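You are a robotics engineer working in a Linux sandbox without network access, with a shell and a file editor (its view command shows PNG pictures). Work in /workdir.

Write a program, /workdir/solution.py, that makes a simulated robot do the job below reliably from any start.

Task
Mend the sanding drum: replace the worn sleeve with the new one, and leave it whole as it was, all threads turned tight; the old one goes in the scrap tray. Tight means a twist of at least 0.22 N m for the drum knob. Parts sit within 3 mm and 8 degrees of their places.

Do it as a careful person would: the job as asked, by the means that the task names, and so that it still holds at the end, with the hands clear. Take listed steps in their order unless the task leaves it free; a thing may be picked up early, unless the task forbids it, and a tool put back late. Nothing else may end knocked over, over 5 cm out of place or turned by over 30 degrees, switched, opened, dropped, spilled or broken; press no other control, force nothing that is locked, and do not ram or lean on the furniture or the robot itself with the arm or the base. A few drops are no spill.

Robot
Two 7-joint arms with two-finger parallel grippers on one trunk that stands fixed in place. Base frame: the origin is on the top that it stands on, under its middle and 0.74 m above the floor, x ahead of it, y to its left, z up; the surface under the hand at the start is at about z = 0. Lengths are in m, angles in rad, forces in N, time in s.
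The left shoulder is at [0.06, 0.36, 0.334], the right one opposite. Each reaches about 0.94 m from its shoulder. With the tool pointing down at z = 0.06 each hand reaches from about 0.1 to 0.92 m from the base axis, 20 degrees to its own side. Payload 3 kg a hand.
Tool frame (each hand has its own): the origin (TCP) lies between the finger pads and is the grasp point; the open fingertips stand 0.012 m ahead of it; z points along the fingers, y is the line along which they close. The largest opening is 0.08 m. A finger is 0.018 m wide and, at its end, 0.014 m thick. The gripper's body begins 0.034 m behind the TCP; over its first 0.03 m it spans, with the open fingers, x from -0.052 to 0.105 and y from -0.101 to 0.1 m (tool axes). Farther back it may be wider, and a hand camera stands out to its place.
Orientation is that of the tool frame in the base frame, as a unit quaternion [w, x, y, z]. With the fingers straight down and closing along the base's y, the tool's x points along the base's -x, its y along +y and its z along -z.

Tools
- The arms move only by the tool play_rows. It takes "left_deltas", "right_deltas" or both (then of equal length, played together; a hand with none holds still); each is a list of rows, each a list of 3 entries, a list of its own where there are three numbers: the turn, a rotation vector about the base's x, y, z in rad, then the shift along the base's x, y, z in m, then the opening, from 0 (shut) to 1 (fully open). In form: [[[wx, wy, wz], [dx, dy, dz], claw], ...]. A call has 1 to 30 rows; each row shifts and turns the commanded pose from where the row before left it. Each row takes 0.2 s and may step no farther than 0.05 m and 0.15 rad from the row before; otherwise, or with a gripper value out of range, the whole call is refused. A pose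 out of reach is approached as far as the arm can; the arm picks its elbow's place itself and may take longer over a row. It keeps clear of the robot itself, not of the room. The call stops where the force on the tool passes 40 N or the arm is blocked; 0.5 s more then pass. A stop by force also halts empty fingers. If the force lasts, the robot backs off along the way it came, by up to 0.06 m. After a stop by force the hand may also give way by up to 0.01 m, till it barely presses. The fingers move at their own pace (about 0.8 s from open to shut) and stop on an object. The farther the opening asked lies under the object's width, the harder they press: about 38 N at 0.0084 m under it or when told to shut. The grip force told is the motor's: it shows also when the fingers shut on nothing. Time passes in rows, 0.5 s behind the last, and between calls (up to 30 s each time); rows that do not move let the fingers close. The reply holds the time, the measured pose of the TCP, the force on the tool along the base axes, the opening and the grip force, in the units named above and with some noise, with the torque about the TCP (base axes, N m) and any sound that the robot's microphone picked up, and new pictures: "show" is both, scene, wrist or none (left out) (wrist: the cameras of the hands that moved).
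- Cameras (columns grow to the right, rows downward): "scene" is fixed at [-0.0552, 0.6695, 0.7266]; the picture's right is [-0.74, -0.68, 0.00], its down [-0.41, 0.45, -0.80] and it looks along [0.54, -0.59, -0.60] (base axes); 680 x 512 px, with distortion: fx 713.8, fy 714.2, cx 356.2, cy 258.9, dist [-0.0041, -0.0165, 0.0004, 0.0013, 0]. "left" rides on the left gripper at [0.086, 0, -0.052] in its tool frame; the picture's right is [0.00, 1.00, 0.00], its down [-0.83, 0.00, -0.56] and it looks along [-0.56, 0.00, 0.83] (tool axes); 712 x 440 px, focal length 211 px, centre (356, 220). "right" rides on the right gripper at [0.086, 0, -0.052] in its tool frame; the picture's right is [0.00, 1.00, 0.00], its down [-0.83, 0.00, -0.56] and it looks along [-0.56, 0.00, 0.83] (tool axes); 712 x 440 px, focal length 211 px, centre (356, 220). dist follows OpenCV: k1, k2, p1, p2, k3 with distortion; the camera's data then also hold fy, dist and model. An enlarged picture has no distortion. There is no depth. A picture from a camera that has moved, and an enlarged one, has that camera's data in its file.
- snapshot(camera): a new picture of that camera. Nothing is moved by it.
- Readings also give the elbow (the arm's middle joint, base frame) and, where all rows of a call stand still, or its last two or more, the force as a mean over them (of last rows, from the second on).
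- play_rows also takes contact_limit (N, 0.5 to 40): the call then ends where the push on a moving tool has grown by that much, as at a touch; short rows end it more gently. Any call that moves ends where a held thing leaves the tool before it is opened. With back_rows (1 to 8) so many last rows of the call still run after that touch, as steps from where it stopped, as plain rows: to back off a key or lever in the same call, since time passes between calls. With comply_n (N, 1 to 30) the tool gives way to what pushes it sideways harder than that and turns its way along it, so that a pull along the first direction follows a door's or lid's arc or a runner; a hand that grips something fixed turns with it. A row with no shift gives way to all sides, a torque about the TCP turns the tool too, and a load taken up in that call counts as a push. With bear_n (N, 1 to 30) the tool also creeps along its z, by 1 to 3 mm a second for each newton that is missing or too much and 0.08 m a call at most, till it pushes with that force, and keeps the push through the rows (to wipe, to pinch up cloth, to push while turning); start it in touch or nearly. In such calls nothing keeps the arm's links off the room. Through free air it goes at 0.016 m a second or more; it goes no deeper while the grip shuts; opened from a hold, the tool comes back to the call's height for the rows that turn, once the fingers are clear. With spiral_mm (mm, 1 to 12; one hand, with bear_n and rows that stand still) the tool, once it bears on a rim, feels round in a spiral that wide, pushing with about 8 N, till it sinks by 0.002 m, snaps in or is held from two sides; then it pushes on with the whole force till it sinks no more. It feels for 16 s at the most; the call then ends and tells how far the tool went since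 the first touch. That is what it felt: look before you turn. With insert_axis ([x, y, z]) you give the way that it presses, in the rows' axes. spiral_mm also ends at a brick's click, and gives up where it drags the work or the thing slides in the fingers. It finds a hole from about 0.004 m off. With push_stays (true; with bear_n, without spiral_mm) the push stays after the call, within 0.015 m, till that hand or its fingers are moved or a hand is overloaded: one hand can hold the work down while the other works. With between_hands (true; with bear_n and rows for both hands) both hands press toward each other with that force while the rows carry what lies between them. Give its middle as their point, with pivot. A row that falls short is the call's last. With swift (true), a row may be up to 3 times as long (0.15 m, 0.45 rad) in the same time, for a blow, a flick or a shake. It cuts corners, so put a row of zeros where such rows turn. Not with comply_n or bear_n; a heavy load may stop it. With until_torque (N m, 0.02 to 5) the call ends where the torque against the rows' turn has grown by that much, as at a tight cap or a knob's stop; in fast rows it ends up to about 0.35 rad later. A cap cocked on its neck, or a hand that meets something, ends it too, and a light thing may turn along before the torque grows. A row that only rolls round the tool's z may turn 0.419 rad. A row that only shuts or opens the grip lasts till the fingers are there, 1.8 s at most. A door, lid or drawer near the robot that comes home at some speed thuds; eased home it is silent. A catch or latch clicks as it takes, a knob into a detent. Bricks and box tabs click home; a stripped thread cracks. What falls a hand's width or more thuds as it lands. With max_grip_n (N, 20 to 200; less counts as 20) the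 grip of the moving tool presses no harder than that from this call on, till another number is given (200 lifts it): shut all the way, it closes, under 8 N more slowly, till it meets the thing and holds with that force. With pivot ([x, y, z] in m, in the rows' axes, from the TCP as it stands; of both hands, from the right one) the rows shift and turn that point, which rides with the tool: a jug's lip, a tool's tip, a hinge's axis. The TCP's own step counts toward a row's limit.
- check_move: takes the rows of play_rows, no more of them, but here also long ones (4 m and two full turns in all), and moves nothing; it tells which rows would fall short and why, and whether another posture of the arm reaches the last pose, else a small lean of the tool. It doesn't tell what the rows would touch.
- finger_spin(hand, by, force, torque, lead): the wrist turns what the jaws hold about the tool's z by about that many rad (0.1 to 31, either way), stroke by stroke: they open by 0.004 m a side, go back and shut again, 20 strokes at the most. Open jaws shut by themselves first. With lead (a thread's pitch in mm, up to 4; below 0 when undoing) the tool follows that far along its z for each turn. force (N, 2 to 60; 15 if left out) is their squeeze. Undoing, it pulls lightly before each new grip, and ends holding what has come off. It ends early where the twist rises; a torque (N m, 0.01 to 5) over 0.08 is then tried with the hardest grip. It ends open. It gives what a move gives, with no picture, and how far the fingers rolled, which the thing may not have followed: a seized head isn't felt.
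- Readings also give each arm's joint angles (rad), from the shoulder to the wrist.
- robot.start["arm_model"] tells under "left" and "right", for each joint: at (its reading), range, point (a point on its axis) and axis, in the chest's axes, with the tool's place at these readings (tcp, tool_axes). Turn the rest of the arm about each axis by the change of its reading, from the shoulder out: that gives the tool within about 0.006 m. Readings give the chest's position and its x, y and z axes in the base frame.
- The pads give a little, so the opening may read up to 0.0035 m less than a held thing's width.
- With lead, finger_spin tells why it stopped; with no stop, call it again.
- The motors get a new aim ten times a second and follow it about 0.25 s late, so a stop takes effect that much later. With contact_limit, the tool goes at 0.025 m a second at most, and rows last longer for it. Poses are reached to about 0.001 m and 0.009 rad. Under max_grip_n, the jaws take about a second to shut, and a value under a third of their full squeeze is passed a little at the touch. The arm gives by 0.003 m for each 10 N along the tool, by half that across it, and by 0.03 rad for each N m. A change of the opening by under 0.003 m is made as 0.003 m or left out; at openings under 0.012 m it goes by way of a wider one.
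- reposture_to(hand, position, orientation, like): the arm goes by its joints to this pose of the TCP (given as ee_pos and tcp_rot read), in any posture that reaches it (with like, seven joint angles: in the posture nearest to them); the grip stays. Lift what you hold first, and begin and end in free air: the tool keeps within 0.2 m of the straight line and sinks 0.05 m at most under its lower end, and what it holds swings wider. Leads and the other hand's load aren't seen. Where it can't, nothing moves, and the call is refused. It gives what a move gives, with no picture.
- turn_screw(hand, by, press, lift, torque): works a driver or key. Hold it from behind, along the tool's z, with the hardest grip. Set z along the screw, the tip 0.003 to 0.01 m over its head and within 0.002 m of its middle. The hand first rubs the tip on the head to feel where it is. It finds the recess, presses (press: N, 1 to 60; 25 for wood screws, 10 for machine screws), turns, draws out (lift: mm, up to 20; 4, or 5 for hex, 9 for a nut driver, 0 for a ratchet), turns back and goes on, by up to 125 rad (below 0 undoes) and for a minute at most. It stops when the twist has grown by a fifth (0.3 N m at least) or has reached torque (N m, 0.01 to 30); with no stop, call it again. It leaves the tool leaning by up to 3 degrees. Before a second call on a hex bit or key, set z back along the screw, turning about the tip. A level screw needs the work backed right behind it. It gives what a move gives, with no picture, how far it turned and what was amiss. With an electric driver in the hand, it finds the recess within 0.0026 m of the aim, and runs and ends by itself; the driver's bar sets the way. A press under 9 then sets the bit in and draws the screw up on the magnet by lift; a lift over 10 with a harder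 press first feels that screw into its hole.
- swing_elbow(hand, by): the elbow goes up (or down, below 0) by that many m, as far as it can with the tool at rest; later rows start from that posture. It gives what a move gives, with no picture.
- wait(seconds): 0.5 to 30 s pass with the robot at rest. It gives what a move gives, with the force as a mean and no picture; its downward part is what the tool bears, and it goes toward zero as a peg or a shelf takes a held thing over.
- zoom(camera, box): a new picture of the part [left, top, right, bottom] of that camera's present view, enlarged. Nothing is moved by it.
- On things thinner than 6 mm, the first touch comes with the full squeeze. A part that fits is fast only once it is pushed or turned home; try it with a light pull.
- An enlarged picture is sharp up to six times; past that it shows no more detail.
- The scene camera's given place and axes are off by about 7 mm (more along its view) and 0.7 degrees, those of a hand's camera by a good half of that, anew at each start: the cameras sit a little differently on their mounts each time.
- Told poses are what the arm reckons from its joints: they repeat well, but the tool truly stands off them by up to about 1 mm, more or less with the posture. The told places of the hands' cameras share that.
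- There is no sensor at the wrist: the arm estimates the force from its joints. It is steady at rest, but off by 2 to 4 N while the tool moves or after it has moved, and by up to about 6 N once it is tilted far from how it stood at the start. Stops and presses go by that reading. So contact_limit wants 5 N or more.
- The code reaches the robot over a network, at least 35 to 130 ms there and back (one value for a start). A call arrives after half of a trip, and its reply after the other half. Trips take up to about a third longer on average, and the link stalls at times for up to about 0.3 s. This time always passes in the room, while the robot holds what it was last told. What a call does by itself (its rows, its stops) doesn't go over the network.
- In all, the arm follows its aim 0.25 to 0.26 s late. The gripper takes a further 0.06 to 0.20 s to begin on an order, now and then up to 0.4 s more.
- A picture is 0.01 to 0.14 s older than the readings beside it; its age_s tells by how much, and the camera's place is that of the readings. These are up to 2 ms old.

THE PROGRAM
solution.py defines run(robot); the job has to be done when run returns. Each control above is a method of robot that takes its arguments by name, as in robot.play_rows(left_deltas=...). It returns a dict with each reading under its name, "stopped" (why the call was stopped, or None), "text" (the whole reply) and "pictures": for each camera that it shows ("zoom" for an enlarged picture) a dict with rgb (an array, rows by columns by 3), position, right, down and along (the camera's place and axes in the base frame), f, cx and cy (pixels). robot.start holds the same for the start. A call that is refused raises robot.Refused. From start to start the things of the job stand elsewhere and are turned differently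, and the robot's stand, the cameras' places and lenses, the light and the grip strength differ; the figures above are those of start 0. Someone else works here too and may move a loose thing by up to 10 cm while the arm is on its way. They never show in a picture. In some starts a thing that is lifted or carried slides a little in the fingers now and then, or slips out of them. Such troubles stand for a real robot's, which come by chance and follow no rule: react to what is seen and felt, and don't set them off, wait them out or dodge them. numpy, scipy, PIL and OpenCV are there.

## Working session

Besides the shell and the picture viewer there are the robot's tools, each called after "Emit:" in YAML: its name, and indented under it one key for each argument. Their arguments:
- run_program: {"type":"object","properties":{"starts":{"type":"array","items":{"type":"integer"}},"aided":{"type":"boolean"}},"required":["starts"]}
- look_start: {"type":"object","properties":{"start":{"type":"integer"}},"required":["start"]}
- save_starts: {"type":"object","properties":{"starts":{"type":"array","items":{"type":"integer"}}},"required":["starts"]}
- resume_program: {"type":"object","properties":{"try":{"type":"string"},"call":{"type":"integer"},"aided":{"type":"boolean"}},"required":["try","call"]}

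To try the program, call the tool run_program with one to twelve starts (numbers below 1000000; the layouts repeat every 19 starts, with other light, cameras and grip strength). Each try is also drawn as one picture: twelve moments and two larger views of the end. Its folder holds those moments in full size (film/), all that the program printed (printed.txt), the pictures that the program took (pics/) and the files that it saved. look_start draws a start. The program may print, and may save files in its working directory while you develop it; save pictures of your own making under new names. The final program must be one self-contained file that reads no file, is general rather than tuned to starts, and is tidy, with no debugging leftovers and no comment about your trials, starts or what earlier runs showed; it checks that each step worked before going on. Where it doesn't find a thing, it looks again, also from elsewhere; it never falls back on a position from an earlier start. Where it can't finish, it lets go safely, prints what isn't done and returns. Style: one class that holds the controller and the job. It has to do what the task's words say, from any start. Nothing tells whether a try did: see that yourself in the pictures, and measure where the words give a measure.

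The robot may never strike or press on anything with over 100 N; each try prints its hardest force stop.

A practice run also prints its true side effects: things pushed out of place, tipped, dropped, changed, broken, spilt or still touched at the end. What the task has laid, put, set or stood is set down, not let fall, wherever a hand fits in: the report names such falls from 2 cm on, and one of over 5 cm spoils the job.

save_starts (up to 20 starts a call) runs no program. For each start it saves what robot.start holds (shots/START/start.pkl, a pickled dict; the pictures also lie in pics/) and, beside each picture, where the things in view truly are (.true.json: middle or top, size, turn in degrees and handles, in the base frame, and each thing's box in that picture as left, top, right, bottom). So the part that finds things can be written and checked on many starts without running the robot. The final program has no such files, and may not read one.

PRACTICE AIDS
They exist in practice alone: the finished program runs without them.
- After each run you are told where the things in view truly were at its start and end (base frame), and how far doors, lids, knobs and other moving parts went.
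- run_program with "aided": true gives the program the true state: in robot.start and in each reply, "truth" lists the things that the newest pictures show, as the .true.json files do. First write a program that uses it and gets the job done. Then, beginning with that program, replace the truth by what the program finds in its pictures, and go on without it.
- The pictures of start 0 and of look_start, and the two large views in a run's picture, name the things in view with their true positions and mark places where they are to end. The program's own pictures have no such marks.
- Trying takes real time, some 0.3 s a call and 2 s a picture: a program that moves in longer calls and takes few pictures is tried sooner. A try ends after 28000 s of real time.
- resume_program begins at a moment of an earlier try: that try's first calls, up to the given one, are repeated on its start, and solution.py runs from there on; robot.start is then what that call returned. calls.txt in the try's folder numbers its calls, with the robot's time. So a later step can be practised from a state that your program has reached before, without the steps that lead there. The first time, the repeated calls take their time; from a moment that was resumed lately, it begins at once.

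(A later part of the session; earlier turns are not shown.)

```bash
cd /workdir; cat dev/tail.py; wc -l dev/main.py; sed -n 1,400p dev/main.py
```

```text
# ---- development harness
import time as _time, pickle as _pickle, traceback as _tb
import builtins as _b
_seen=set()
def print(*a):
    t=' '.join(map(str,a))[:90]
    if t not in _seen and not t.startswith('Setback'): _seen.add(t); _b.print(t)
class Dev(DrumMender):
    def __init__(s, robot):
        s.log=open('log.txt','w'); s.truth={}; s.k=0; s.nsb=0; s.t0=_time.time()
        if 'arm_model' not in robot.start: raise SystemExit('no model')
        super().__init__(robot)
    def w(s,*a): s.log.write(f"{s.now['t']:.0f} "+' '.join(str(x) for x in a)+'\n'); s.log.flush()
    def call(s,control,**a):
        try: r=super().call(control,**a)
        except s.robot.Refused as e: s.w('REFUSED',control,str(e)[:200],a if control!='play_rows' else ''); raise
        for t in r.get('truth',[]) or []:
            if 'centre' in t: s.truth[t['name']]=t
        if control not in('zoom','snapshot'):
            h=s.hand; extra=[l[:110] for l in r['text'].split('\n') if not l.startswith(('left_','right_','chest','t:','truth','head pan')) and 'joints allow' not in l]
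            o={k:v for k,v in a.items() if k in('contact_limit','spiral_mm','by','max_grip_n')}
            s.w('  c',control[:6],h[0],o or '',np.round(s.now[h+'_ee_pos'],4).tolist(),'w',s.width(),'F',s.now[h+'_force'],'q',np.round(s.now[h+'_joint angles'],2).tolist(),extra or '')
        return r
    def fit(s,view,name,guess,shift,lean):
        r=super().fit(view,name,guess,shift,lean); s.view=view
        if r[0]>=s.best[0]: s.best=r
        return r
    def best_fit(s,name,guesses,shift,lean):
        s.best=(-1,None); s.view=None; p=super().best_fit(name,guesses,shift,lean); s.k+=1; sc,q=s.best
        t=s.truth.get({KNOB:'drum knob',SPINDLE:'sanding drum'}.get(name,name)); e=''
        if t and q is not None: e=f"err {(s.tool()[:3,:3].T@((q[:3,3]-t['centre'])*([1,1,0] if name==SPINDLE else 1))*1000).round(1)} truetilt {t['tilt']}"
        s.w('sight',s.k,name,'held' if s.held==name else '',len(guesses),f'{sc:.2f}','FAIL' if sc<=LIKELY else '',None if q is None else (q[:3,3].round(4).tolist(),round(float(np.degrees(tilt(q))),1)),'d',None if q is None else ((q[:3,3]-guesses[0][:3,3])*1000).round(1),e)
        if s.view is not None:
            im=np.clip(s.view.rgb[...,::-1],0,255).astype(np.uint8).copy()
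            if sc<0.62 or len(guesses)>2: _pickle.dump(dict(rgb=cv2.imencode('.png',im)[1],lens=s.view.lens,eye=s.view.eye,name=name,guesses=guesses,wood=s.wood[s.hand],truth=t,shift=shift,lean=lean),open(f's{s.k:03d}.pkl','wb'))
            P,_=s.outline(name,apply(np.linalg.inv(q),s.view.eye))
            for u in s.project(s.view,apply(q,P)): cv2.circle(im,tuple(np.clip(u,-99,999).round().astype(int).tolist()),1,(0,255,0),-1)
            cv2.putText(im,f'{s.k} {name} {sc:.2f}',(4,16),0,0.55,(0,255,255),1); cv2.imwrite(f's{s.k:03d}.jpg',im)
        return p
    def map_fixtures(s,views,names=FIXTURES):
        r=super().map_fixtures(views,names); s.w('map',[(n,s.fixtures[n][:2,3].round(3).tolist(),int(np.degrees(yaw(s.fixtures[n])))) for n in r],'missed',[n for n in names if n not in r]); return r
    def settle(s,goal,touch=None):
        r=super().settle(goal,touch); m=np.linalg.inv(goal)@s.tool(); s.w('  settled',(m[:3,3]*1000).round(1),(angles(m[:3,:3])*1000).round(0),r); return r
    def calibrate(s):
        super().calibrate(); m=s.mount[s.hand]; s.w('cal',s.hand,((apply(m,s.camera[s.hand].eye)-s.camera[s.hand].eye)*1000).round(1),(angles(m[:3,:3])*1000).round(1))
    def take(s,name,hand,grasp):
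        s.w('TAKE',name,hand,grasp[:3,3].round(3),'lean',round(float(np.pi-tilt(grasp)),2),'yaw',round(float(yaw(grasp)),2)); super().take(name,hand,grasp)
    def lower(s,name,place,height):
        s.w('LOWER',name,place,(s.tool()@s.hold)[:3,3].round(4),'hold',(s.hold[:3,3]*1000).round(1),s.hold[:3,2].round(2))
        try: super().lower(name,place,height)
        finally: s.w('lowered short',round(((s.tool()@s.hold)[2,3]-height)*1000,1))
    def persist(s,step):
        def wrapped():
            try: return step()
            except Exception as e:
                s.w('SETBACK',repr(e)[:150],s.nsb)
                if s.setbacks<3: _pickle.dump({k:({a:b for a,b in v.items() if a not in('pictures','truth')} if k=='now' else v) for k,v in s.__dict__.items() if k in('now','fixtures','parts','hand','held','hold','mount','wood','failed','claw','setbacks','fallen')},open(f'state{s.nsb}.pkl','wb'))
                s.nsb+=1; raise
        s.w('STEP',getattr(step,'func',step).__name__,getattr(step,'args',''),f'real {_time.time()-s.t0:.0f}'); return super().persist(wrapped)
class Drop(Dev):
    RATE=0.5
    def take(s,name,hand,grasp):
        super().take(name,hand,grasp)
        if not hasattr(s,'rng'): s.rng=np.random.default_rng(int(s.robot.start['pictures']['scene']['rgb'].sum())); s.count={}
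        s.due=None
    def put(s,goal):
        key=(s.held,goal); n=s.count.get(key,0); s.count[key]=n+1
        s.due=None
        if n<2 and s.rng.random()<s.RATE/(1+2*n):
            if s.rng.random()<0.65:
                h=min(s.rng.uniform(0.035,0.13),0.28-s.tool()[2,3]); s.move(raised(s.tool(),h)); s.let_go()
            s.due=int(s.rng.integers(1,3))
        try: return super().put(goal)
        finally: s.due=None
    def follow(s,path,joints):
        super().follow(path,joints)
        if getattr(s,'due',None) and s.held:
            s.due-=1
            if not s.due: s.let_go()
    def let_go(s):
        name,s.held=s.held,None; s.fallen=name; s.due=None; s.w('DROP',name,s.tool()[:3,3].round(3))
        s.claw[s.hand]=(s.width()+0.012)/0.08; d=s.rng.normal(0,0.004,3)*(X+Y)
        s.play([(0*Z,d)]*3); s.grip(OPENING); raise RuntimeError(f'test drop {name}')
def run(robot):
    (Drop if DROPS else Dev)(robot).mend()
DROPS=True
1128 dev/main.py
"""Mend a sanding drum: swap its worn sleeve for the new one and screw it together again.

Poses are 4x4 matrices in the base frame. A part's pose lies at its middle, with z along its axis.
"""
from functools import partial
from itertools import product
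from types import SimpleNamespace

import cv2
import numpy as np
from scipy.optimize import least_squares
from scipy.spatial import cKDTree
from scipy.spatial.transform import Rotation

X, Y, Z = np.eye(3)
DOWN = np.diag([-1.0, 1.0, -1.0])
SIDE = {'left': 1, 'right': -1}
KNOB, DISC, WORN, NEW, SPINDLE = 'knob', 'clamp disc', 'worn sleeve', 'new sleeve', 'spindle'
LEAFLET, BASE, TRAY, BOARD = 'leaflet', 'drum base', 'scrap tray', 'spares board'
DRUM, TABLE = 'drum', 'table'

# prisms: (radius, depth of six lobes, low z, high z, radius of a ring on the end faces)
# seat: height of the middle on the drum; perches: (offset, height, tilt) at which it may get caught there
# grasp: z of the grasp point; squeeze: most grip force
# rests: (tilt at rest, greatest tilt from which it falls there); hue: least share of its own colour
SLEEVE = dict(prisms=[(0.021, 0, -0.038, 0.038, 0.0193)], seat=0.09, grasp=0.031, squeeze=20,
              perches=[(0, 0.163, 0), (0.01, 0.159, 0.25), (0.022, 0.154, 0.55)], rests=[(0, 0.2), (np.pi / 2, np.pi)])
PARTS = {
    KNOB: SimpleNamespace(prisms=[(0.0171, 0.0028, 0.0045, 0.0185, 0.007), (0.009, 0, -0.0185, 0.0045, 0.004)],
                          seat=0.1545, perches=[(0, 0.1685, 0)], grasp=0.0115, squeeze=200, hue=0.4,
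                          rests=[(0, 0.12), (1.25, 1.85), (np.pi, np.pi)]),
    DISC: SimpleNamespace(prisms=[(0.0217, 0, -0.004, 0.004, 0.0048)], seat=0.132, grasp=0.0092, squeeze=200, hue=0.45,
                          perches=[(0, 0.149, 0), (0.008, 0.148, 0.5), (0.012, 0.148, 1), (0.016, 0.149, 1.55)],
                          rests=[(0, 0.9), (np.pi / 2, np.pi / 2)]),
    WORN: SimpleNamespace(hue=0.33, **SLEEVE),
    NEW: SimpleNamespace(hue=0.05, **SLEEVE),
    SPINDLE: SimpleNamespace(prisms=[(0.004, 0, 0.025, 0.0495, 0.003), (0.019, 0, -0.048, 0.025, 0.0173)],
                             seat=0.1, perches=[], hue=0.4, rests=[]),
}
# Length, width and height; of the leaflet, the strip along its foot.
FIXTURES = {LEAFLET: (0.45, 0.04, 0), BASE: (0.17, 0.11, 0.012), TRAY: (0.15, 0.12, 0.035), BOARD: (0.16, 0.16, 0.009)}
TRAY_FLOOR = 0.004
STUD_TOP = 0.15
PITCH_MM = 1.25
TIGHT = 0.35        # twist given to the knob, N m
OPENING = 0.058     # between the open fingers
HOVER = 0.06        # height over a grasp from which the part is looked at
HEADROOM = 0.28     # greatest height of the TCP
BARRED = 100        # cost of a pose that can't be taken
ROUNDS = 16         # most goes at one step of the job
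MAYBE, LIKELY, SURE = 0.5, 0.6, 0.7     # shares of a part's outline that show
SCALE = 4000        # pixels per metre in a close-up
CELL = 0.004        # cell size of the map of the table


def first(entry):
    return entry[0]


def unit(vector):
    return vector / np.maximum(np.linalg.norm(vector, axis=-1, keepdims=True), 1e-12)


def wrap(angle):
    return (angle + np.pi) % (2 * np.pi) - np.pi


def turn(vector):
    return Rotation.from_rotvec(vector).as_matrix()


def angles(rotation):
    return Rotation.from_matrix(rotation).as_rotvec()


def frame(position, rotation=np.eye(3)):
    pose = np.zeros(np.broadcast_shapes(np.shape(position)[:-1], rotation.shape[:-2]) + (4, 4))
    pose[..., :3, :3], pose[..., :3, 3], pose[..., 3, 3] = rotation, position, 1
    return pose


def apply(pose, points):
    """Points moved by the pose; with several poses, by each of them."""
    if np.ndim(points) == 1:
        return pose[..., :3, :3] @ points + pose[..., :3, 3]
    return points @ np.swapaxes(pose[..., :3, :3], -1, -2) + pose[..., None, :3, 3]


def raised(pose, height):
    return frame(Z * height) @ pose


def tilt(pose):
    return np.arccos(np.clip(pose[..., 2, 2], -1, 1))


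def yaw(tool):
    return np.arctan2(-tool[..., 0, 1], tool[..., 1, 1])


def righting(axis):
    """The shortest turn that takes the axis to the vertical."""
    return turn(unit(np.cross(axis, Z) + 1e-9 * X) * np.arccos(np.clip(axis[2], -1, 1)))


def headings(count, start=0.0):
    return turn(np.outer(start + np.arange(count) * 2 * np.pi / count, Z))


def attitudes(turns, leans):
    """Tool orientations: pointing down, leant about its y by each lean, then turned by each turn."""
    return (turns[:, None] @ turn(np.outer(leans, Y)) @ DOWN).reshape(-1, 3, 3)


def grid(xs, ys, zs):
    return np.array(list(product(xs, ys, zs)), float)


def balls(points, radius):
    return np.c_[points, np.full(len(points), radius)]


MAP = np.stack(np.meshgrid(np.arange(-0.1, 0.76, CELL), np.arange(-0.7, 0.7, CELL), 0, indexing='ij'), -1)[:, :, 0]
# The open hand as balls in the tool frame: fingertips, which may graze, fingers, body, camera and wrist.
HAND = np.vstack([
    balls(grid((-0.009, 0.009), (-0.043, -0.029, 0.029, 0.043), [0.012]), -0.002),
    balls(grid((-0.009, 0.009), (-0.045, -0.03, 0.03, 0.045), (0, -0.012)), 0.001),
    balls(grid((-0.009, 0.009), (-0.056, 0.056), [-0.024]), 0.001),
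    balls(grid(np.linspace(-0.052, 0.035, 4), np.linspace(-0.1, 0.1, 9), (-0.034, -0.07, -0.105)), 0.002),
    balls(grid((0.07, 0.105), (-0.04, 0, 0.04), (-0.034, -0.08)), 0.002),
    balls(grid([0], [0], (-0.14, -0.2, -0.25)), 0.055),
])


class DrumMender:
    """Controller and job. A step that goes wrong raises RuntimeError and is taken up again."""

    def __init__(self, robot):
        self.robot = robot
        self.now = dict(robot.start)
        self.arms = robot.start['arm_model']
        self.random = np.random.default_rng(0)
        self.hand = 'right'
        self.claw = {hand: 1.0 for hand in SIDE}
        self.camera = {hand: self.as_view(robot.start['pictures'][hand], np.linalg.inv(self.tool(hand)))
                       for hand in SIDE}
        self.mount = {hand: np.eye(4) for hand in SIDE}     # correction of each camera's place
        self.wood = {}                                      # colour of the table in each camera
        self.fixtures = {}
        self.parts = {}                                     # poses of the parts that lie at a known place
        self.held = None
        self.hold = None                                    # pose of the held part in the tool frame
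        self.fallen = None                                  # a part that slipped out and wasn't taken up since
        self.setbacks = 0
        self.failed = {hand: [] for hand in SIDE}           # tool poses that went wrong in this step

    # ------------------------------------------------------------------ readings and arm model

    def call(self, control, **arguments):
        reply = getattr(self.robot, control)(**arguments)
        self.now.update(reply)
        return reply

    def tool(self, hand=None):
        hand = hand or self.hand
        rotation = Rotation.from_quat(np.roll(self.now[hand + '_tcp_rot'], -1)).as_matrix()
        return frame(self.now[hand + '_ee_pos'], rotation)

    def width(self):
        return self.now[self.hand + '_grip_width']

    def shoulder(self, hand):
        return np.add(self.arms[hand]['point'][0], self.now['chest position'])[:2]

    def chain(self, hand, joints):
        """Joint points, joint axes and tool pose for each row of joint angles."""
        arm = self.arms[hand]
        pose = frame(np.tile(self.now['chest position'], (len(joints), 1)))
        points, axes = [], []
        for point, axis, angle in zip(np.array(arm['point']), unit(np.array(arm['axis'])), (joints - arm['at']).T):
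            points.append(apply(pose, point))
            axes.append(pose[:, :3, :3] @ axis)
            rotation = turn(np.outer(angle, axis))
            pose = pose @ frame(point - rotation @ point, rotation)
        return np.stack(points, 1), np.stack(axes, 1), pose @ frame(arm['tcp'], np.transpose(arm['tool_axes']))

    def solve(self, hand, tools, joints=None):
        """Joint angles for the tool poses, elbow up and upper arm unrolled, and whether each is reached."""
        low, high = np.transpose(self.arms[hand]['range'])
        if joints is None:
            bearing = np.angle((apply(tools, -0.2 * Z)[:, :2] - self.shoulder(hand)) @ [1, 1j])
            middle = (low[6] + high[6]) / 2
            joints = np.tile([0, -0.2, 0, 2.3, 0, 1.0, 0], (len(tools), 1))
            joints[:, 0] = -SIDE[hand] * bearing
            joints[:, 6] = middle + wrap(SIDE[hand] * (yaw(tools) - bearing) - middle)
        for _ in range(16):
            points, axes, at = self.chain(hand, joints)
            miss = np.c_[tools[:, :3, 3] - at[:, :3, 3],
                         0.3 * angles(tools[:, :3, :3] @ np.swapaxes(at[:, :3, :3], 1, 2))]
            slope = np.dstack([np.cross(axes, at[:, None, :3, 3] - points), 0.3 * axes])
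            slope[:, 2] = 0
            damped = np.swapaxes(slope, 1, 2) @ slope + 1e-4 * np.eye(6)
            step = (slope @ np.linalg.solve(damped, miss[..., None]))[..., 0]
            joints = np.clip(joints + step / np.maximum(1, np.abs(step).max(1, keepdims=True) / 0.4), low, high)
        return joints, np.linalg.norm(miss, axis=1) < 0.002

    # ------------------------------------------------------------------ room to move

    def leaflet_face(self):
        """Frame at the middle of the leaflet's foot: y out of its face, z up along it."""
        return self.fixtures[LEAFLET] @ frame(Y * FIXTURES[LEAFLET][1] / 2, turn(X * np.pi / 6))

    def obstacles(self, hand):
        """Blocks and cylinders, as (pose, half sizes, whether round)."""
        other = 'left' if hand == 'right' else 'right'
        found = [(frame([*self.shoulder(side), 0]), (0.135, 0.135, 0.42), True) for side in SIDE]
        found += [(np.eye(4), (0.07, 0.07, 0.11), True), (np.eye(4), (0.045, 0.045, 1), True),
                  (frame([*self.shoulder(other), 0.5]), (0.18, 0.18, 0.24), True)]
        if hand == self.hand:       # else the other hand makes way first
            found.append((frame(apply(self.tool(other), -0.14 * Z)), (0.13, 0.13, 0.16), True))
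        for name, pose in self.fixtures.items():
            length, width, height = FIXTURES[name]
            if name == LEAFLET:
                found.append((self.leaflet_face() @ frame([0, -0.1, 0.153]), (length / 2, 0.1, 0.153), False))
                found.append((frame(X * (pose[0, 3] + 1.18)), (1, 2, 2), False))
            elif name == TRAY:
                for side in (-0.5, 0.5):
                    found.append((pose @ frame(X * side * length), (0.004, width / 2, height), False))
                    found.append((pose @ frame(Y * side * width), (length / 2, 0.004, height), False))
            else:
                found.append((pose, (length / 2, width / 2, height), False))
        for name, pose in self.parts.items():
            for radius, lobe, low, high, _ in PARTS[name].prisms:
                half = (radius + lobe, radius + lobe, (high - low) / 2)
                found.append((pose @ frame(Z * (low + high) / 2), half, True))
        return found

    def gaps(self, hand, points):
        """Distances of the points from each obstacle, along a new first axis."""
        gaps = []
        for pose, half, is_round in self.obstacles(hand):
            x, y, z = np.moveaxis(np.abs(apply(np.linalg.inv(pose), points)), -1, 0)
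            if is_round:
                x, y = np.hypot(x, y), 0 * y
            over = np.stack([x - half[0], y - half[1], z - half[2]])
            gaps.append(np.linalg.norm(np.maximum(over, 0), axis=0) + np.minimum(over.max(axis=0), 0))
        return np.array(gaps)

    @staticmethod
    def rims(name):
        """Points round the edges of the part, in its own frame."""
        return np.vstack([headings(24)[:, :, 0] * (radius + lobe / 2) + Z * z
                          for radius, lobe, low, high, _ in PARTS[name].prisms for z in (low, high)])

    def size(self, name):
        return np.linalg.norm(self.rims(name), axis=1).max()

    def foot(self, name, pose):
        """How far the part reaches below its middle."""
        return -np.min(self.rims(name) @ pose[2, :3])

    def rate(self, hand, tools, seeds=None, laden=False, margin=0.1):
        """Cost of each tool pose, by how near it comes to obstacles and joint limits; and its joint angles."""
        joints, reached = self.solve(hand, tools, seeds)
        low, high = np.transpose(self.arms[hand]['range'])
        slack = np.min([*(joints - low).T, *(high - joints).T, joints[:, 3] - 0.35], axis=0)
        fair = reached & (slack > margin) & (tools[:, 2, 3] < HEADROOM + 0.001)
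        costs = np.full(len(tools), 10.0 * BARRED)
        if fair.any():
            body = np.vstack([HAND, balls(apply(self.hold, self.rims(self.held)[::2]), 0.002)]) if laden else HAND
            links = self.chain(hand, joints[fair])[0]
            forearm = links[:, 5:6] + (links[:, 3:4] - links[:, 5:6]) * [[0], [0.3]]
            points = np.hstack([apply(tools[fair], body[:, :3]), forearm])
            gaps = np.vstack([self.gaps(hand, points), points[None, ..., 2]]) - np.r_[body[:, 3], 0.065, 0.065]
            gaps = gaps.min(axis=2)
            nearness = np.exp(-np.maximum(gaps, 0) / 0.01).sum(axis=0) + np.exp(-np.maximum(slack[fair], 0) / 0.2)
            costs[fair] = 2 * nearness + 12 * np.clip(0.35 - joints[fair, 5], 0, 0.4) + BARRED * (gaps.min(axis=0) < 0)
        for pose in self.failed[hand]:
            near = np.linalg.norm(tools[:, :2, 3] - pose[:2, 3], axis=1) < 0.05
            costs += 5 * (near & (np.sum(tools[:, :3, :3] * pose[:3, :3], axis=(1, 2)) > 2.8))
        return costs, joints

    def rate_descent(self, hand, tools, height):
        """Like rate, for poses that are entered from that height above."""
        costs, joints = self.rate(hand, tools)
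        for share in (0.5, 1):
            fair = costs < BARRED
            if fair.any():
                higher = self.rate(hand, raised(tools[fair], share * height), joints[fair])[0]
                costs[fair] = np.maximum(costs[fair], higher)
        costs += 1.5 * (np.pi - tilt(tools)) ** 2 + 4 * np.abs(tools[:, 2, 1])
        return costs + self.whim(0.4, len(tools)), joints

    def whim(self, amount, count=None):
        """Random cost that grows with each setback, so that what failed is tried another way."""
        return self.random.uniform(0, amount * self.setbacks, count)

    # ------------------------------------------------------------------ moving

    def play(self, rows, **options):
        """Play (turn, shift) rows with the working hand; tells whether they were stopped."""
        rows = [[list(map(float, spin)), list(map(float, shift)), self.claw[self.hand]] for spin, shift in rows]
        return self.after_move(self.call('play_rows', **{self.hand + '_deltas': rows}, **options))

    def after_move(self, reply):
        stopped = reply['stopped'] or ''
        if self.held and (self.width() < 0.012 or 'left the tool' in stopped):
            self.fallen, self.held = self.held, None
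            self.grip(OPENING)
            raise RuntimeError(f'the {self.fallen} slipped out of the fingers')
        return bool(stopped)

    def move(self, goal, touch=None):
        """Go straight to the pose. With touch (N) it stops at that push, and tells whether it did."""
        start = self.tool()
        spin, shift = angles(goal[:3, :3] @ start[:3, :3].T), goal[:3, 3] - start[:3, 3]
        count = int(max(np.linalg.norm(shift) / (0.004 if touch else 0.02), np.linalg.norm(spin) / 0.1))
        count = min(count + 1, 30)
        stopped = self.play([(spin / count, shift / count)] * count, **({'contact_limit': touch} if touch else {}))
        if not (stopped and touch) and np.linalg.norm(self.tool()[:3, 3] - goal[:3, 3]) > 0.008:
            raise self.failure(goal, 'the hand did not get where it was sent')
        return stopped

    def failure(self, pose, reason):
        self.failed[self.hand].append(pose)
        return RuntimeError(reason)

    def settle(self, goal, touch=None):
        """Like move, but corrects what the arm falls short."""
        for _ in range(5):
            miss = np.linalg.inv(goal) @ self.tool()
            if np.linalg.norm(miss[:3, 3]) < 0.0007 and np.linalg.norm(angles(miss[:3, :3])) < 0.01:
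                break
            if self.move(goal, touch):
                return True
        return False

    def grip(self, opening, **options):
        self.claw[self.hand] = opening / 0.08
        self.play([(0 * Z, 0 * Z)] * 2, **options)

    def sweep(self, goal, share):
        """Level track, tool orientations and joint angles toward the goal, the wrist well out from the shoulder."""
        hand = self.hand
        joints = (1 - share) * self.now[hand + '_joint angles'] + share * self.solve(hand, goal[None])[0]
        rotations = self.chain(hand, joints)[2][:, :3, :3]
        rotations[-1] = goal[:3, :3]
        here, there = (apply(pose, -0.2 * Z)[:2] - self.shoulder(hand) for pose in (self.tool(), goal))
        wrist = here + share * (there - here)
        reach = np.linalg.norm(wrist, axis=1, keepdims=True)
        wrist *= np.maximum(1, min(0.35, *reach[[0, -1], 0]) / reach)
        return self.shoulder(hand) + wrist + 0.2 * rotations[:, :2, 2], rotations, joints

    def route(self, goal):
        """Poses and joint angles of the best clear way to over the goal, bowed out or in if need be."""
        share = np.linspace(0, 1, 41)[:, None]
        track, rotations, seeds = self.sweep(goal, share)
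        for bow in (0, 0.05, -0.05, 0.1):
            options = []
            for least in np.linspace(0.12, HEADROOM, 7):
                heights = np.linspace(*np.clip([self.tool()[2, 3], goal[2, 3]], least, HEADROOM), len(track))
                path = frame(np.c_[track, heights] + X * bow * np.sin(np.pi * share), rotations)
                costs, joints = self.rate(self.hand, path, seeds, laden=bool(self.held), margin=-1)
                cramped = np.argmin(costs[:10] >= BARRED)       # a cramped start is left at the greatest height
                price = 40 - 50 * least if cramped else (8 if self.held else 2) * least
                options.append((costs[cramped:].max() + price + self.whim(0.2), path, joints))
            cost, path, joints = min(options, key=first)
            if cost < BARRED:
                return path, joints
        raise self.failure(goal, 'there is no clear way')

    def travel(self, goal):
        """Go up as far as clears everything, across and down."""
        path, joints = self.route(goal)
        if abs(path[0, 2, 3] - self.tool()[2, 3]) > 0.003:
            self.move(raised(self.tool(), path[0, 2, 3] - self.tool()[2, 3]))
        length = np.linalg.norm(np.diff(path[:, :3, 3], axis=0), axis=1).sum()
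        change = np.abs(joints[-1] - joints[0])
        if length < 0.12 and change[2] < 0.15 and change.max() < 0.5:
            if goal[2, 3] < path[-1, 2, 3] - 0.003:
                self.move(path[-1])
        else:
            count = int(max(length / 0.16, change[2] / 0.25, change[4] / 0.6)) + 1
            for leg in np.array_split(np.arange(1, len(path)), count):
                self.follow(path[leg], joints[leg[-1]])
        self.move(goal)

    def follow(self, path, joints):
        """Go by the joints to the end of the path or, where that is refused, along it."""
        orientation = np.roll(Rotation.from_matrix(path[-1, :3, :3]).as_quat(), 1)
        try:
            reply = self.call('reposture_to', hand=self.hand, position=path[-1, :3, 3].tolist(),
                              orientation=orientation.tolist(), like=joints.tolist())
        except self.robot.Refused:
            for pose in path[::-5][::-1]:
                self.move(pose)
        else:
            if self.after_move(reply):
                raise self.failure(path[-1], 'the arm was stopped on its way')
```

```bash
cd /workdir; sed -n 400,800p dev/main.py
```

```text
    def go_to_best(self, tools, prices):
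        costs = self.rate(self.hand, tools, laden=bool(self.held))[0] + prices + self.whim(0.2, len(tools))
        if costs.min() >= BARRED:
            raise RuntimeError('the hand has no room there')
        self.travel(tools[costs.argmin()])

    def go_look(self, target, offset, heading=None):
        """Go where the target lies at that offset in the tool frame, turned to the heading if there is room."""
        heading = yaw(self.tool()) if heading is None else heading
        rotations = attitudes(headings(24, heading), np.arange(-0.6, 0.61, 0.2))
        tools = frame(target - rotations @ offset, rotations)
        self.go_to_best(tools, 4 * (np.pi - tilt(tools)) + 0.6 * np.abs(wrap(yaw(tools) - heading)))

    def rest(self):
        """Take the working hand out to its own side."""
        x, y = self.shoulder(self.hand)
        self.go_to_best(frame([x + 0.19, y + 0.28 * SIDE[self.hand], 0.26], attitudes(headings(12), [0])), 0)

    def use(self, hand):
        if hand != self.hand:
            self.rest()
            self.hand = hand

    # ------------------------------------------------------------------ pictures

    @staticmethod
    def as_view(picture, shift):
        """A picture with the place and projection matrix of its camera, moved by shift."""
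        f = picture['f']
        lens = np.array([[f, 0, picture['cx'] - 0.5], [0, f, picture['cy'] - 0.5], [0, 0, 1]])
        axes = np.array([picture['right'], picture['down'], picture['along']])
        return SimpleNamespace(rgb=np.asarray(picture['rgb'], np.float32), lens=lens @ axes @ shift[:3, :3].T,
                               eye=apply(shift, np.array(picture['position'])))

    def picture(self, box=None):
        """A new view from the working hand's camera: the whole, or the box enlarged."""
        if box is None:
            picture = self.call('snapshot', camera=self.hand)['pictures'][self.hand]
        else:
            picture = self.call('zoom', camera=self.hand, box=box)['pictures']['zoom']
        return self.as_view(picture, self.tool() @ self.mount[self.hand] @ np.linalg.inv(self.tool()))

    @staticmethod
    def project(view, points):
        rays = (points - view.eye) @ view.lens.T
        return rays[..., :2] / np.maximum(rays[..., 2:], 1e-3)

    @staticmethod
    def tint(rgb, blur=0.7, floor=8):
        """Log ratios of red and of blue to green, and log brightness."""
        red, green, blue = np.moveaxis(np.log(cv2.GaussianBlur(rgb, (0, 0), blur) + floor), -1, 0)
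        return np.stack([red - green, blue - green, green], -1)

    def coloured(self, name, view):
        """Which pixels have the thing's colour, judged against the wood of the table."""
        red, blue, light = np.moveaxis(self.tint(view.rgb) - self.wood[self.hand], -1, 0)
        green, slate = (red < -0.42) & (blue < 0.15), (red < -0.27) & (blue > 0.33)
        grey = (red < -0.06) & (blue > 0.12) & ~green & ~slate
        orange = (red > 0.2) & (red + 0.6 * blue < 0.33)
        return {KNOB: orange, DISC: grey & (light > -0.55), WORN: (np.abs(red) < 0.14) & (np.abs(blue) < 0.25),
                NEW: red + 0.6 * blue > 0.33, SPINDLE: light < -0.5, LEAFLET: grey | orange,
                BASE: grey & (light < 0.1), TRAY: green, BOARD: slate}[name]

    def close_up(self, target, radius):
        """Zoom in on a ball round the target; None if that is out of the picture."""
        camera, middle = self.camera[self.hand], apply(np.linalg.inv(self.tool()), target)
        size = camera.rgb.shape[1::-1]
        spot = self.project(camera, middle)
        if np.any(spot < 15) or np.any(spot + 15 > size):
            return None
        rim = self.project(camera, middle + radius * headings(12)[:, 0] @ righting(unit(middle - camera.eye)))
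        box = np.clip([rim.min(axis=0) - 4, rim.max(axis=0) + 4], 0, size)
        return self.face(self.picture(box.astype(int).ravel().tolist()), target, radius)

    def face(self, view, target, radius):
        """Warp a view to look straight at the target, and index its edges by place and direction."""
        along = unit(target - view.eye)
        right = unit(np.cross(view.lens[1], along))
        f, half = SCALE * np.linalg.norm(target - view.eye), int(radius * SCALE)
        lens = np.array([[f, 0, half], [0, f, half], [0, 0, 1]]) @ [right, np.cross(along, right), along]
        rgb = cv2.warpPerspective(view.rgb, lens @ np.linalg.inv(view.lens), (2 * half, 2 * half),
                                  borderMode=cv2.BORDER_REPLICATE)
        tint = self.tint(rgb, blur=1.2, floor=25)
        du, dv = (cv2.Sobel(tint, cv2.CV_32F, i, 1 - i) * [150, 150, 200] for i in (1, 0))
        v, u = np.nonzero(cv2.Canny(du.astype(np.int16), dv.astype(np.int16), 10, 20, L2gradient=True))
        course = 8 * np.exp(1j * np.angle(-np.sum((du[v, u] + 1j * dv[v, u]) ** 2, axis=1)))
        edges = np.vstack([np.c_[u, v, course.real, course.imag], [-99, -99, 0, 0]])
        return SimpleNamespace(rgb=rgb, lens=lens, eye=view.eye, edges=cKDTree(edges))

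    @staticmethod
    def outline(name, eye):
        """Points and directions of the part's edges that show from the eye, all in the part's frame."""
        angle = np.linspace(0, 2 * np.pi, 120, endpoint=False)
        outward = np.c_[np.cos(angle), np.sin(angle), 0 * angle]
        pieces = []
        for radius, lobe, low, high, ring in PARTS[name].prisms:
            wall = outward * (radius + lobe * np.cos(6 * angle))[:, None]
            along = unit(np.roll(wall, -1, 0) - np.roll(wall, 1, 0))
            front = np.sum(np.cross(along, Z) * (eye - wall), axis=1) > 0
            for z, shows in ((high, eye[2] > high), (low, eye[2] < low)):
                pieces.append(np.c_[wall + Z * z, along][front | shows][::1 + int(0.02 / radius)])
                if shows:
                    pieces.append(np.c_[outward * ring + Z * z, np.cross(Z, outward)][::1 + int(0.03 / ring)])
            for point in wall[front != np.roll(front, 1)]:
                pieces += [np.r_[point + Z * z, Z][None] for z in np.arange(low + 0.001, high, 0.002)]
        points, tangents = np.hsplit(np.vstack(pieces), 2)
        rays = points[:, None] + unit(eye - points)[:, None] * np.arange(0.001, 0.08, 0.002)[:, None]
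        distance, bearing = np.hypot(rays[..., 0], rays[..., 1]), np.arctan2(rays[..., 1], rays[..., 0])
        hidden = np.zeros(len(points), bool)
        for radius, lobe, low, high, _ in PARTS[name].prisms:
            inside = distance < radius + lobe * np.cos(6 * bearing) - 0.0003
            hidden |= np.any(inside & (rays[..., 2] > low) & (rays[..., 2] < high), axis=1)
        return points[~hidden], tangents[~hidden]

    def fit(self, view, name, guess, shift, lean):
        """Score (0 to 1) and pose, near the guess, at which the part's outline lies best on the view's edges."""
        spread = np.r_[shift, shift, min(shift, 0.004), lean, lean, 0.3 * (name == KNOB)]

        def posed(steps):
            steps = steps * spread
            rotations = guess[:3, :3] @ turn(steps[:, 3:] * (X + Y)) @ turn(steps[:, 3:] * Z)
            return frame(guess[:3, 3] + steps[:, :3], rotations)

        def pixels(steps, points):
            return self.project(view, apply(posed(steps), points))

        def visible(steps):
            return self.outline(name, apply(np.linalg.inv(posed(steps)[0]), view.eye))

        def match(steps, points, tangents, reach):
            at = pixels(steps, points)
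            along = unit(pixels(steps, points + 1e-4 * tangents) - at) @ [1, 1j]
            key = np.dstack([at, 8 * (along ** 2).real, 8 * (along ** 2).imag])
            gap, index = view.edges.query(key, distance_upper_bound=3 * reach)
            normal = np.dstack([-along.imag, along.real])
            miss = np.sum((view.edges.data[index % view.edges.n, :2] - at) * normal, axis=2)
            return np.exp(-0.5 * (gap / reach) ** 2), miss, normal

        def best(steps, weight, count):
            return steps[np.argsort(0.004 * np.sum(steps ** 2, axis=1) - weight.mean(axis=1))[:count]]

        steps = self.random.normal(size=(1500, 6)) * np.linspace(0, 1.3, 1500)[:, None]
        points, tangents = visible(steps[:1])
        few = 1 + len(points) // 50
        steps = best(steps, match(steps, points[::few], tangents[::few], 7)[0], 30)
        for reach, count in zip((10, 7, 7, 5, 4, 3, 3, 2.5, 2.5, 2.5), (30, 30, 20, 12, 8, 4, 2, 1, 1, 1)):
            weight, miss, normal = match(steps, points, tangents, reach)
            at = pixels(steps, points)
            slope = np.dstack([np.sum((pixels(steps + nudge, points) - at) * normal, axis=2) / 0.01
                               for nudge in 0.01 * np.eye(6)])
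            weighted = np.swapaxes(slope * weight[..., None], 1, 2)
            pull = weighted @ miss[..., None] - 10 * steps[..., None]
            steps = steps + np.linalg.solve(weighted @ slope + 10 * np.eye(6), pull)[..., 0]
            steps = best(steps, match(steps, points, tangents, reach)[0], count)
            if count <= 4:
                points, tangents = visible(steps[:1])
        area = np.zeros(view.rgb.shape[:2], np.uint8)
        cv2.fillConvexPoly(area, cv2.convexHull(pixels(steps, points)[0].astype(np.int32)), 1)
        own_colour = np.sum(self.coloured(name, view) * area) > PARTS[name].hue * area.sum()
        tracked_tube = name in (WORN, NEW) and (name == self.held or name in self.parts)    # may be seen end on
        return match(steps, points, tangents, 2.5)[0].mean() * (own_colour or tracked_tube), posed(steps)[0]

    def best_fit(self, name, guesses, shift, lean):
        """Zoom in on where the part is guessed to be; score and pose of the best fit there."""
        view = self.close_up(guesses[0][:3, 3], self.size(name) + 0.004 + 3 * shift)
        if view is None:
            return 0, None
        fits = [self.fit(view, name, guess, shift, lean) for guess in guesses]
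        for wider in (1, 2):
            score, pose = max(fits, key=first)
            if score < SURE:
                fits.append(self.fit(view, name, pose if wider == 1 else guesses[0], 0.004 * wider, 0.1))
        return max(fits, key=first)

    def sight(self, name, guess, shift=0.004, lean=0.05, least=LIKELY):
        """The part's pose near the guess, or None if it isn't there."""
        score, pose = self.best_fit(name, [guess], shift, lean)
        return pose if score > least else None

    # ------------------------------------------------------------------ the map of the table

    def on_map(self, view, image, height):
        """The image as it falls on a level plane; NaN where the view doesn't reach."""
        u, v = np.moveaxis(self.project(view, MAP + Z * height).astype(np.float32), -1, 0)
        return cv2.remap(image.astype(np.float32), u, v, cv2.INTER_NEAREST, borderValue=(np.nan,) * 3)

    def printed(self, view):
        """Map cells at which the view shows the leaflet, whose pictures are not the things themselves."""
        if LEAFLET not in self.fixtures:
            return np.zeros(MAP.shape[:2], bool)
        to_face = np.linalg.inv(self.leaflet_face())
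        eye, cells = apply(to_face, view.eye), apply(to_face, MAP)
        hit = eye + (cells - eye) * eye[1] / np.maximum(eye[1] - cells[..., 1:2], 1e-6)
        return (cells[..., 1] < 0) & (np.abs(hit[..., 0]) < 0.225) & (hit[..., 2] < 0.32)

    @staticmethod
    def contrast(marks, length, width, heading, band=0.016, open_back=False):
        """For each map cell: how much fuller of marks a rectangle's border is there than the band round it."""
        count = int((np.hypot(length, width) / 2 + band) / CELL)
        span = np.arange(-count, count + 1) * CELL
        x, y = np.meshgrid(span, span, indexing='ij')
        local = (x + 1j * y) * np.exp(-1j * heading)
        along, across = np.abs(local.real) - length / 2, np.abs(local.imag) - width / 2
        out = np.maximum(along, across)
        border, ring = (out <= 0) & (out > -1.5 * band), (out > 0) & (out <= band)
        ends, sides = ring & (along > across), ring & (along <= across) & ~(open_back & (local.imag < 0))
        kernel = border / border.sum() - (ends / ends.sum() + sides / sides.sum()) / 2
        return cv2.filter2D(marks, -1, kernel, borderType=cv2.BORDER_REPLICATE)

    def map_fixtures(self, views, names=FIXTURES):
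        """Note where each fixture is that the views show well; tells which ones those were."""
        seen = []
        for name in names:
            length, width, height = FIXTURES[name]
            layers = np.array([self.on_map(view, self.coloured(name, view), 0.75 * height) for view in views])
            if name != LEAFLET:
                layers[[self.printed(view) for view in views] & np.isfinite(layers)] = 0
            marks = (np.nansum(layers, axis=0) + 0.005) / (np.isfinite(layers).sum(axis=0) + 0.01)
            near = np.linalg.norm(MAP - self.fixtures[name][:3, 3], axis=2) < 0.16 if name in self.fixtures else 1
            found = []
            for heading in np.radians(np.arange(60, 121, 3) if name == LEAFLET else np.arange(0, 180, 5)):
                score = self.contrast(marks, length, width, heading, open_back=name == LEAFLET) * near
                cell = np.unravel_index(score.argmax(), score.shape)
                found.append((score[cell], frame(MAP[cell], turn(Z * heading))))
            score, pose = max(found, key=first)
            if score > (0.6 if name in self.fixtures else 0.4):
                self.fixtures[name] = pose
                seen.append(name)
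        return seen

    def blobs(self, name, view):
        """The likeliest places of a loose part in the view."""
        marks = self.coloured(name, view).astype(np.float32)
        if name == WORN:
            light = self.tint(view.rgb, blur=0.5)[..., 2].copy()
            rough = cv2.blur(np.abs(light - cv2.medianBlur(light, 5)), (5, 5))
            marks *= np.clip(rough / 0.04, 0, 1) ** 2
        marks = np.nan_to_num(self.on_map(view, marks, 0.02)) * ~self.printed(view)
        score = self.contrast(marks, 0.04, 0.04, 0, band=0.03)
        weights = marks / np.linalg.norm(MAP - view.eye, axis=2) ** 3 + 1e-9
        for _ in range(3):
            if score.max() < 0.15:
                return
            point = MAP[np.unravel_index(score.argmax(), score.shape)]
            for _ in range(3):
                near = np.linalg.norm(MAP - point, axis=2) < 1.6 * self.size(name)
                point = np.average(MAP[near], axis=0, weights=weights[near])
                score[near] = 0
            yield point + Z * 0.02

    def fit_on_table(self, name, eye, point, lies):
        """Best fit of a part that lies at one of these tilts where the line of sight through the point comes down."""
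        guesses = []
        for lie in lies:
            for rotation in headings(10 if np.sin(lie) > 0.1 else 1) @ turn(Y * lie):
                height = self.foot(name, rotation) + 0.004
                guesses.append(frame(eye + (point - eye) * (height - eye[2]) / (point[2] - eye[2]), rotation))
        return self.best_fit(name, guesses, 0.008, 0.15)

    # ------------------------------------------------------------------ finding parts

    @staticmethod
    def on_drum(pose):
        return pose[2, 3] > 0.075

    def seated(self, name):
        return abs(self.parts[name][2, 3] - PARTS[name].seat) < 0.01

    def note(self, name, pose):
        """Remember where a part is. What sits on the drum moves together."""
        if name != KNOB and pose[2, 2] < -0.5:
            pose = pose @ frame(0 * Z, DOWN)
        if tilt(pose) < 0.07:
            pose = frame(pose[:3, 3], righting(pose[:3, 2]) @ pose[:3, :3])
        self.parts[name] = raised(pose, max(0, self.foot(name, pose) - pose[2, 3]))
        if self.on_drum(pose) and tilt(pose) < 0.07:
            self.parts.setdefault(SPINDLE, frame(Z * PARTS[SPINDLE].seat))
            for other in filter(self.on_drum, self.parts.values()):
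                other[:2, 3] = pose[:2, 3]

    def see(self, name):
        """Look at a part where it is thought to be, and return its pose."""
        pose = self.sight(name, self.parts[name])
        if pose is None:
            error = self.failure(self.tool(), f'the {name} was not where it was expected')
            self.search(name)
            raise error
        self.note(name, pose)
        return self.parts[name]

    def search_drum(self, name, heading):
        """Look whether the part sits on the drum, home or perched higher up, wherever that now stands."""
        self.go_look(self.fixtures[BASE][:3, 3], [0.02, 0, 0.27], heading)
        self.map_fixtures([self.picture()], [BASE])
        self.go_look(self.fixtures[BASE][:3, 3] + Z * STUD_TOP, [0.06 if self.held else 0.02, 0, 0.1], heading)
        base = self.fixtures[BASE]
        home = [raised(base, PARTS[name].seat + lift) for lift in (0, 0.007)]
        perched = [base @ frame(0 * Z, way) @ frame([offset, 0, height], turn(Y * lean))
                   for offset, height, lean in PARTS[name].perches for way in headings(10 if lean else 1)]
        fits = [self.best_fit(name, guesses, 0.008, 0.1) for guesses in (home, perched) if guesses]
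        score, pose = max(fits, key=first)
        return pose if score > (SURE + LIKELY) / 2 else None

    def search_table(self, name, target, heading):
        """Look whether the part lies anywhere in view from over the target; a second view must agree."""
        self.go_look(np.array([*target, 0]), [-0.03, 0, 0.26], heading)
        view, heading = self.picture(), yaw(self.tool())
        self.map_fixtures([view], [BASE, TRAY, BOARD])
        points, rests = list(self.blobs(name, view)), [lie for lie, _ in PARTS[name].rests]
        fits = [self.fit_on_table(name, view.eye, point, rests) for point in points]
        if all(score < SURE for score, _ in fits):
            propped = np.arange(0.4, rests[-1] - 0.2, 0.4)
            fits = [max(fit, self.fit_on_table(name, view.eye, point, propped), key=first)
                    for fit, point in zip(fits, points) if fit[0]]
        for score, pose in sorted(fits, key=first, reverse=True):
            if score > MAYBE and self.off_spindle(pose) > 0.03:
                self.go_look(pose[:3, 3], [0, 0, 0.19], heading + 1.5 * self.random.choice([-1, 1]))
                pose = self.sight(name, pose, 0.005, 0.1, least=SURE)
                if pose is not None and pose[2, 3] - self.foot(name, pose) < 0.025:
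                    return pose
        return None

    def off_spindle(self, pose):
        return np.linalg.norm(pose[:2, 3] - self.parts.get(SPINDLE, self.fixtures[BASE])[:2, 3])

    def search(self, name):
        """Look for a part from one place after another, beginning near the hand."""
        away = int(self.off_spindle(self.parts.pop(name, self.tool())) > 0.04)
        here, drum = self.tool()[:2, 3], self.fixtures[BASE][:2, 3]
        looks = [partial(self.search_drum, name, heading) for heading in (0, 1.3, -1.3)]
        if PARTS[name].rests:
            places = [(here, 0), (here, 1.5), (here, -1.5), (drum + [0.1, 0.3], 0.5), (drum + [0.1, -0.3], -0.5),
                      (drum - [0.15, 0], 2.2), (drum - [0.15, 0], -2.2)]
            table = [partial(self.search_table, name, *place) for place in places]
            looks = table[:away] + looks[:1] + table[away:3] + looks[1:] + table[3:]
        for look in looks:
            try:
                pose = look()
            except (RuntimeError, self.robot.Refused):
                continue
            if pose is not None:
                return self.note(name, pose)
        raise RuntimeError(f'the {name} is nowhere to be seen')

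    def calibrate(self):
        """Find how the working hand's camera truly sits, from the bearings of the mounted knob."""
        hand, face = self.hand, Z * PARTS[KNOB].prisms[0][3]
        top = np.r_[self.parts[KNOB][:2, 3], PARTS[KNOB].seat] + face
        bearing = np.angle((top[:2] - self.shoulder(hand)) @ [1, 1j])
        self.mount[hand] = np.eye(4)
        to_tool, seen = [], []
        for heading, offset in ((-1.3, (0.08, 0, 0.09)), (-1.3, (0, 0, 0.045)), (0, (0.05, 0.07, 0.08)),
                                (0, (0.08, 0, 0.05)), (1.3, (0.05, -0.07, 0.08)), (1.3, (0, 0, 0.045))):
            self.go_look(top, offset, bearing + heading)
            pose = self.sight(KNOB, self.parts[KNOB], shift=0.006)
            if pose is None:
                raise RuntimeError('the knob went out of sight')
            to_tool.append(np.linalg.inv(self.tool()))
            seen.append(apply(to_tool[-1] @ pose, face))
        to_tool, seen, eye = np.array(to_tool), np.array(seen), self.camera[hand].eye

        def mount(values):
            return frame(eye + values[:3], turn(values[3:6])) @ frame(-eye)

        def misses(values):
            rays = unit(seen - eye) @ mount(values)[:3, :3].T
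            aside = np.cross(rays, apply(to_tool, top + np.r_[values[6:], 0]) - eye - values[:3])
            return np.r_[aside.ravel() / 0.0002, values[:3] / 0.005, values[3:6] / 0.008]

        result = least_squares(misses, np.zeros(8), x_scale=0.001)
        if np.abs(result.fun).max() > 6:
            raise RuntimeError('the views of the knob do not agree')
        self.mount[hand] = mount(result.x)
        self.see(KNOB)

    # ------------------------------------------------------------------ planning

    def grasps(self, name, leans):
        """Tool poses that take the part, and the part's pose in each with the grasped end up."""
        pose = self.parts[name]
        lying, by_hub = abs(pose[2, 2]) < 0.6, name == KNOB and tilt(pose) > 2
        if abs(pose[2, 2]) < 0.995:
            rolls = turn(np.outer((0, -0.25, 0.25) if lying else [0], pose[:3, 2]))
            turns = np.vstack(rolls[:, None] @ headings(12 if name == KNOB else 2, np.arctan2(pose[1, 2], pose[0, 2])))
        else:
            turns = headings(24, yaw(pose))
        rotations = attitudes(turns, leans)
        tools, holds = [], []
        for end in [pose] if name == KNOB else [pose, pose @ frame(0 * Z, DOWN)]:
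            ahead = rotations[by_hub | (rotations[:, :, 2] @ end[:3, 2] < 0.35)]
            tools.append(frame(apply(end, (-Z if by_hub else Z) * PARTS[name].grasp) + Z * 0.005 * lying, ahead))
            tips = apply(tools[-1], HAND[:8, :3])[..., 2].min(axis=1, initial=1)
            tools[-1][:, 2, 3] += np.maximum(pose[2, 3] - self.foot(name, pose) + 0.001 - tips, 0)
            holds.append(np.linalg.inv(tools[-1]) @ end)
        return np.vstack(tools), np.vstack(holds)

    @staticmethod
    def unsteadiness(name, holds):
        """How likely the part is to shift as the fingers shut: 0 where they meet it squarely."""
        closing = holds[:, 1, :3]
```

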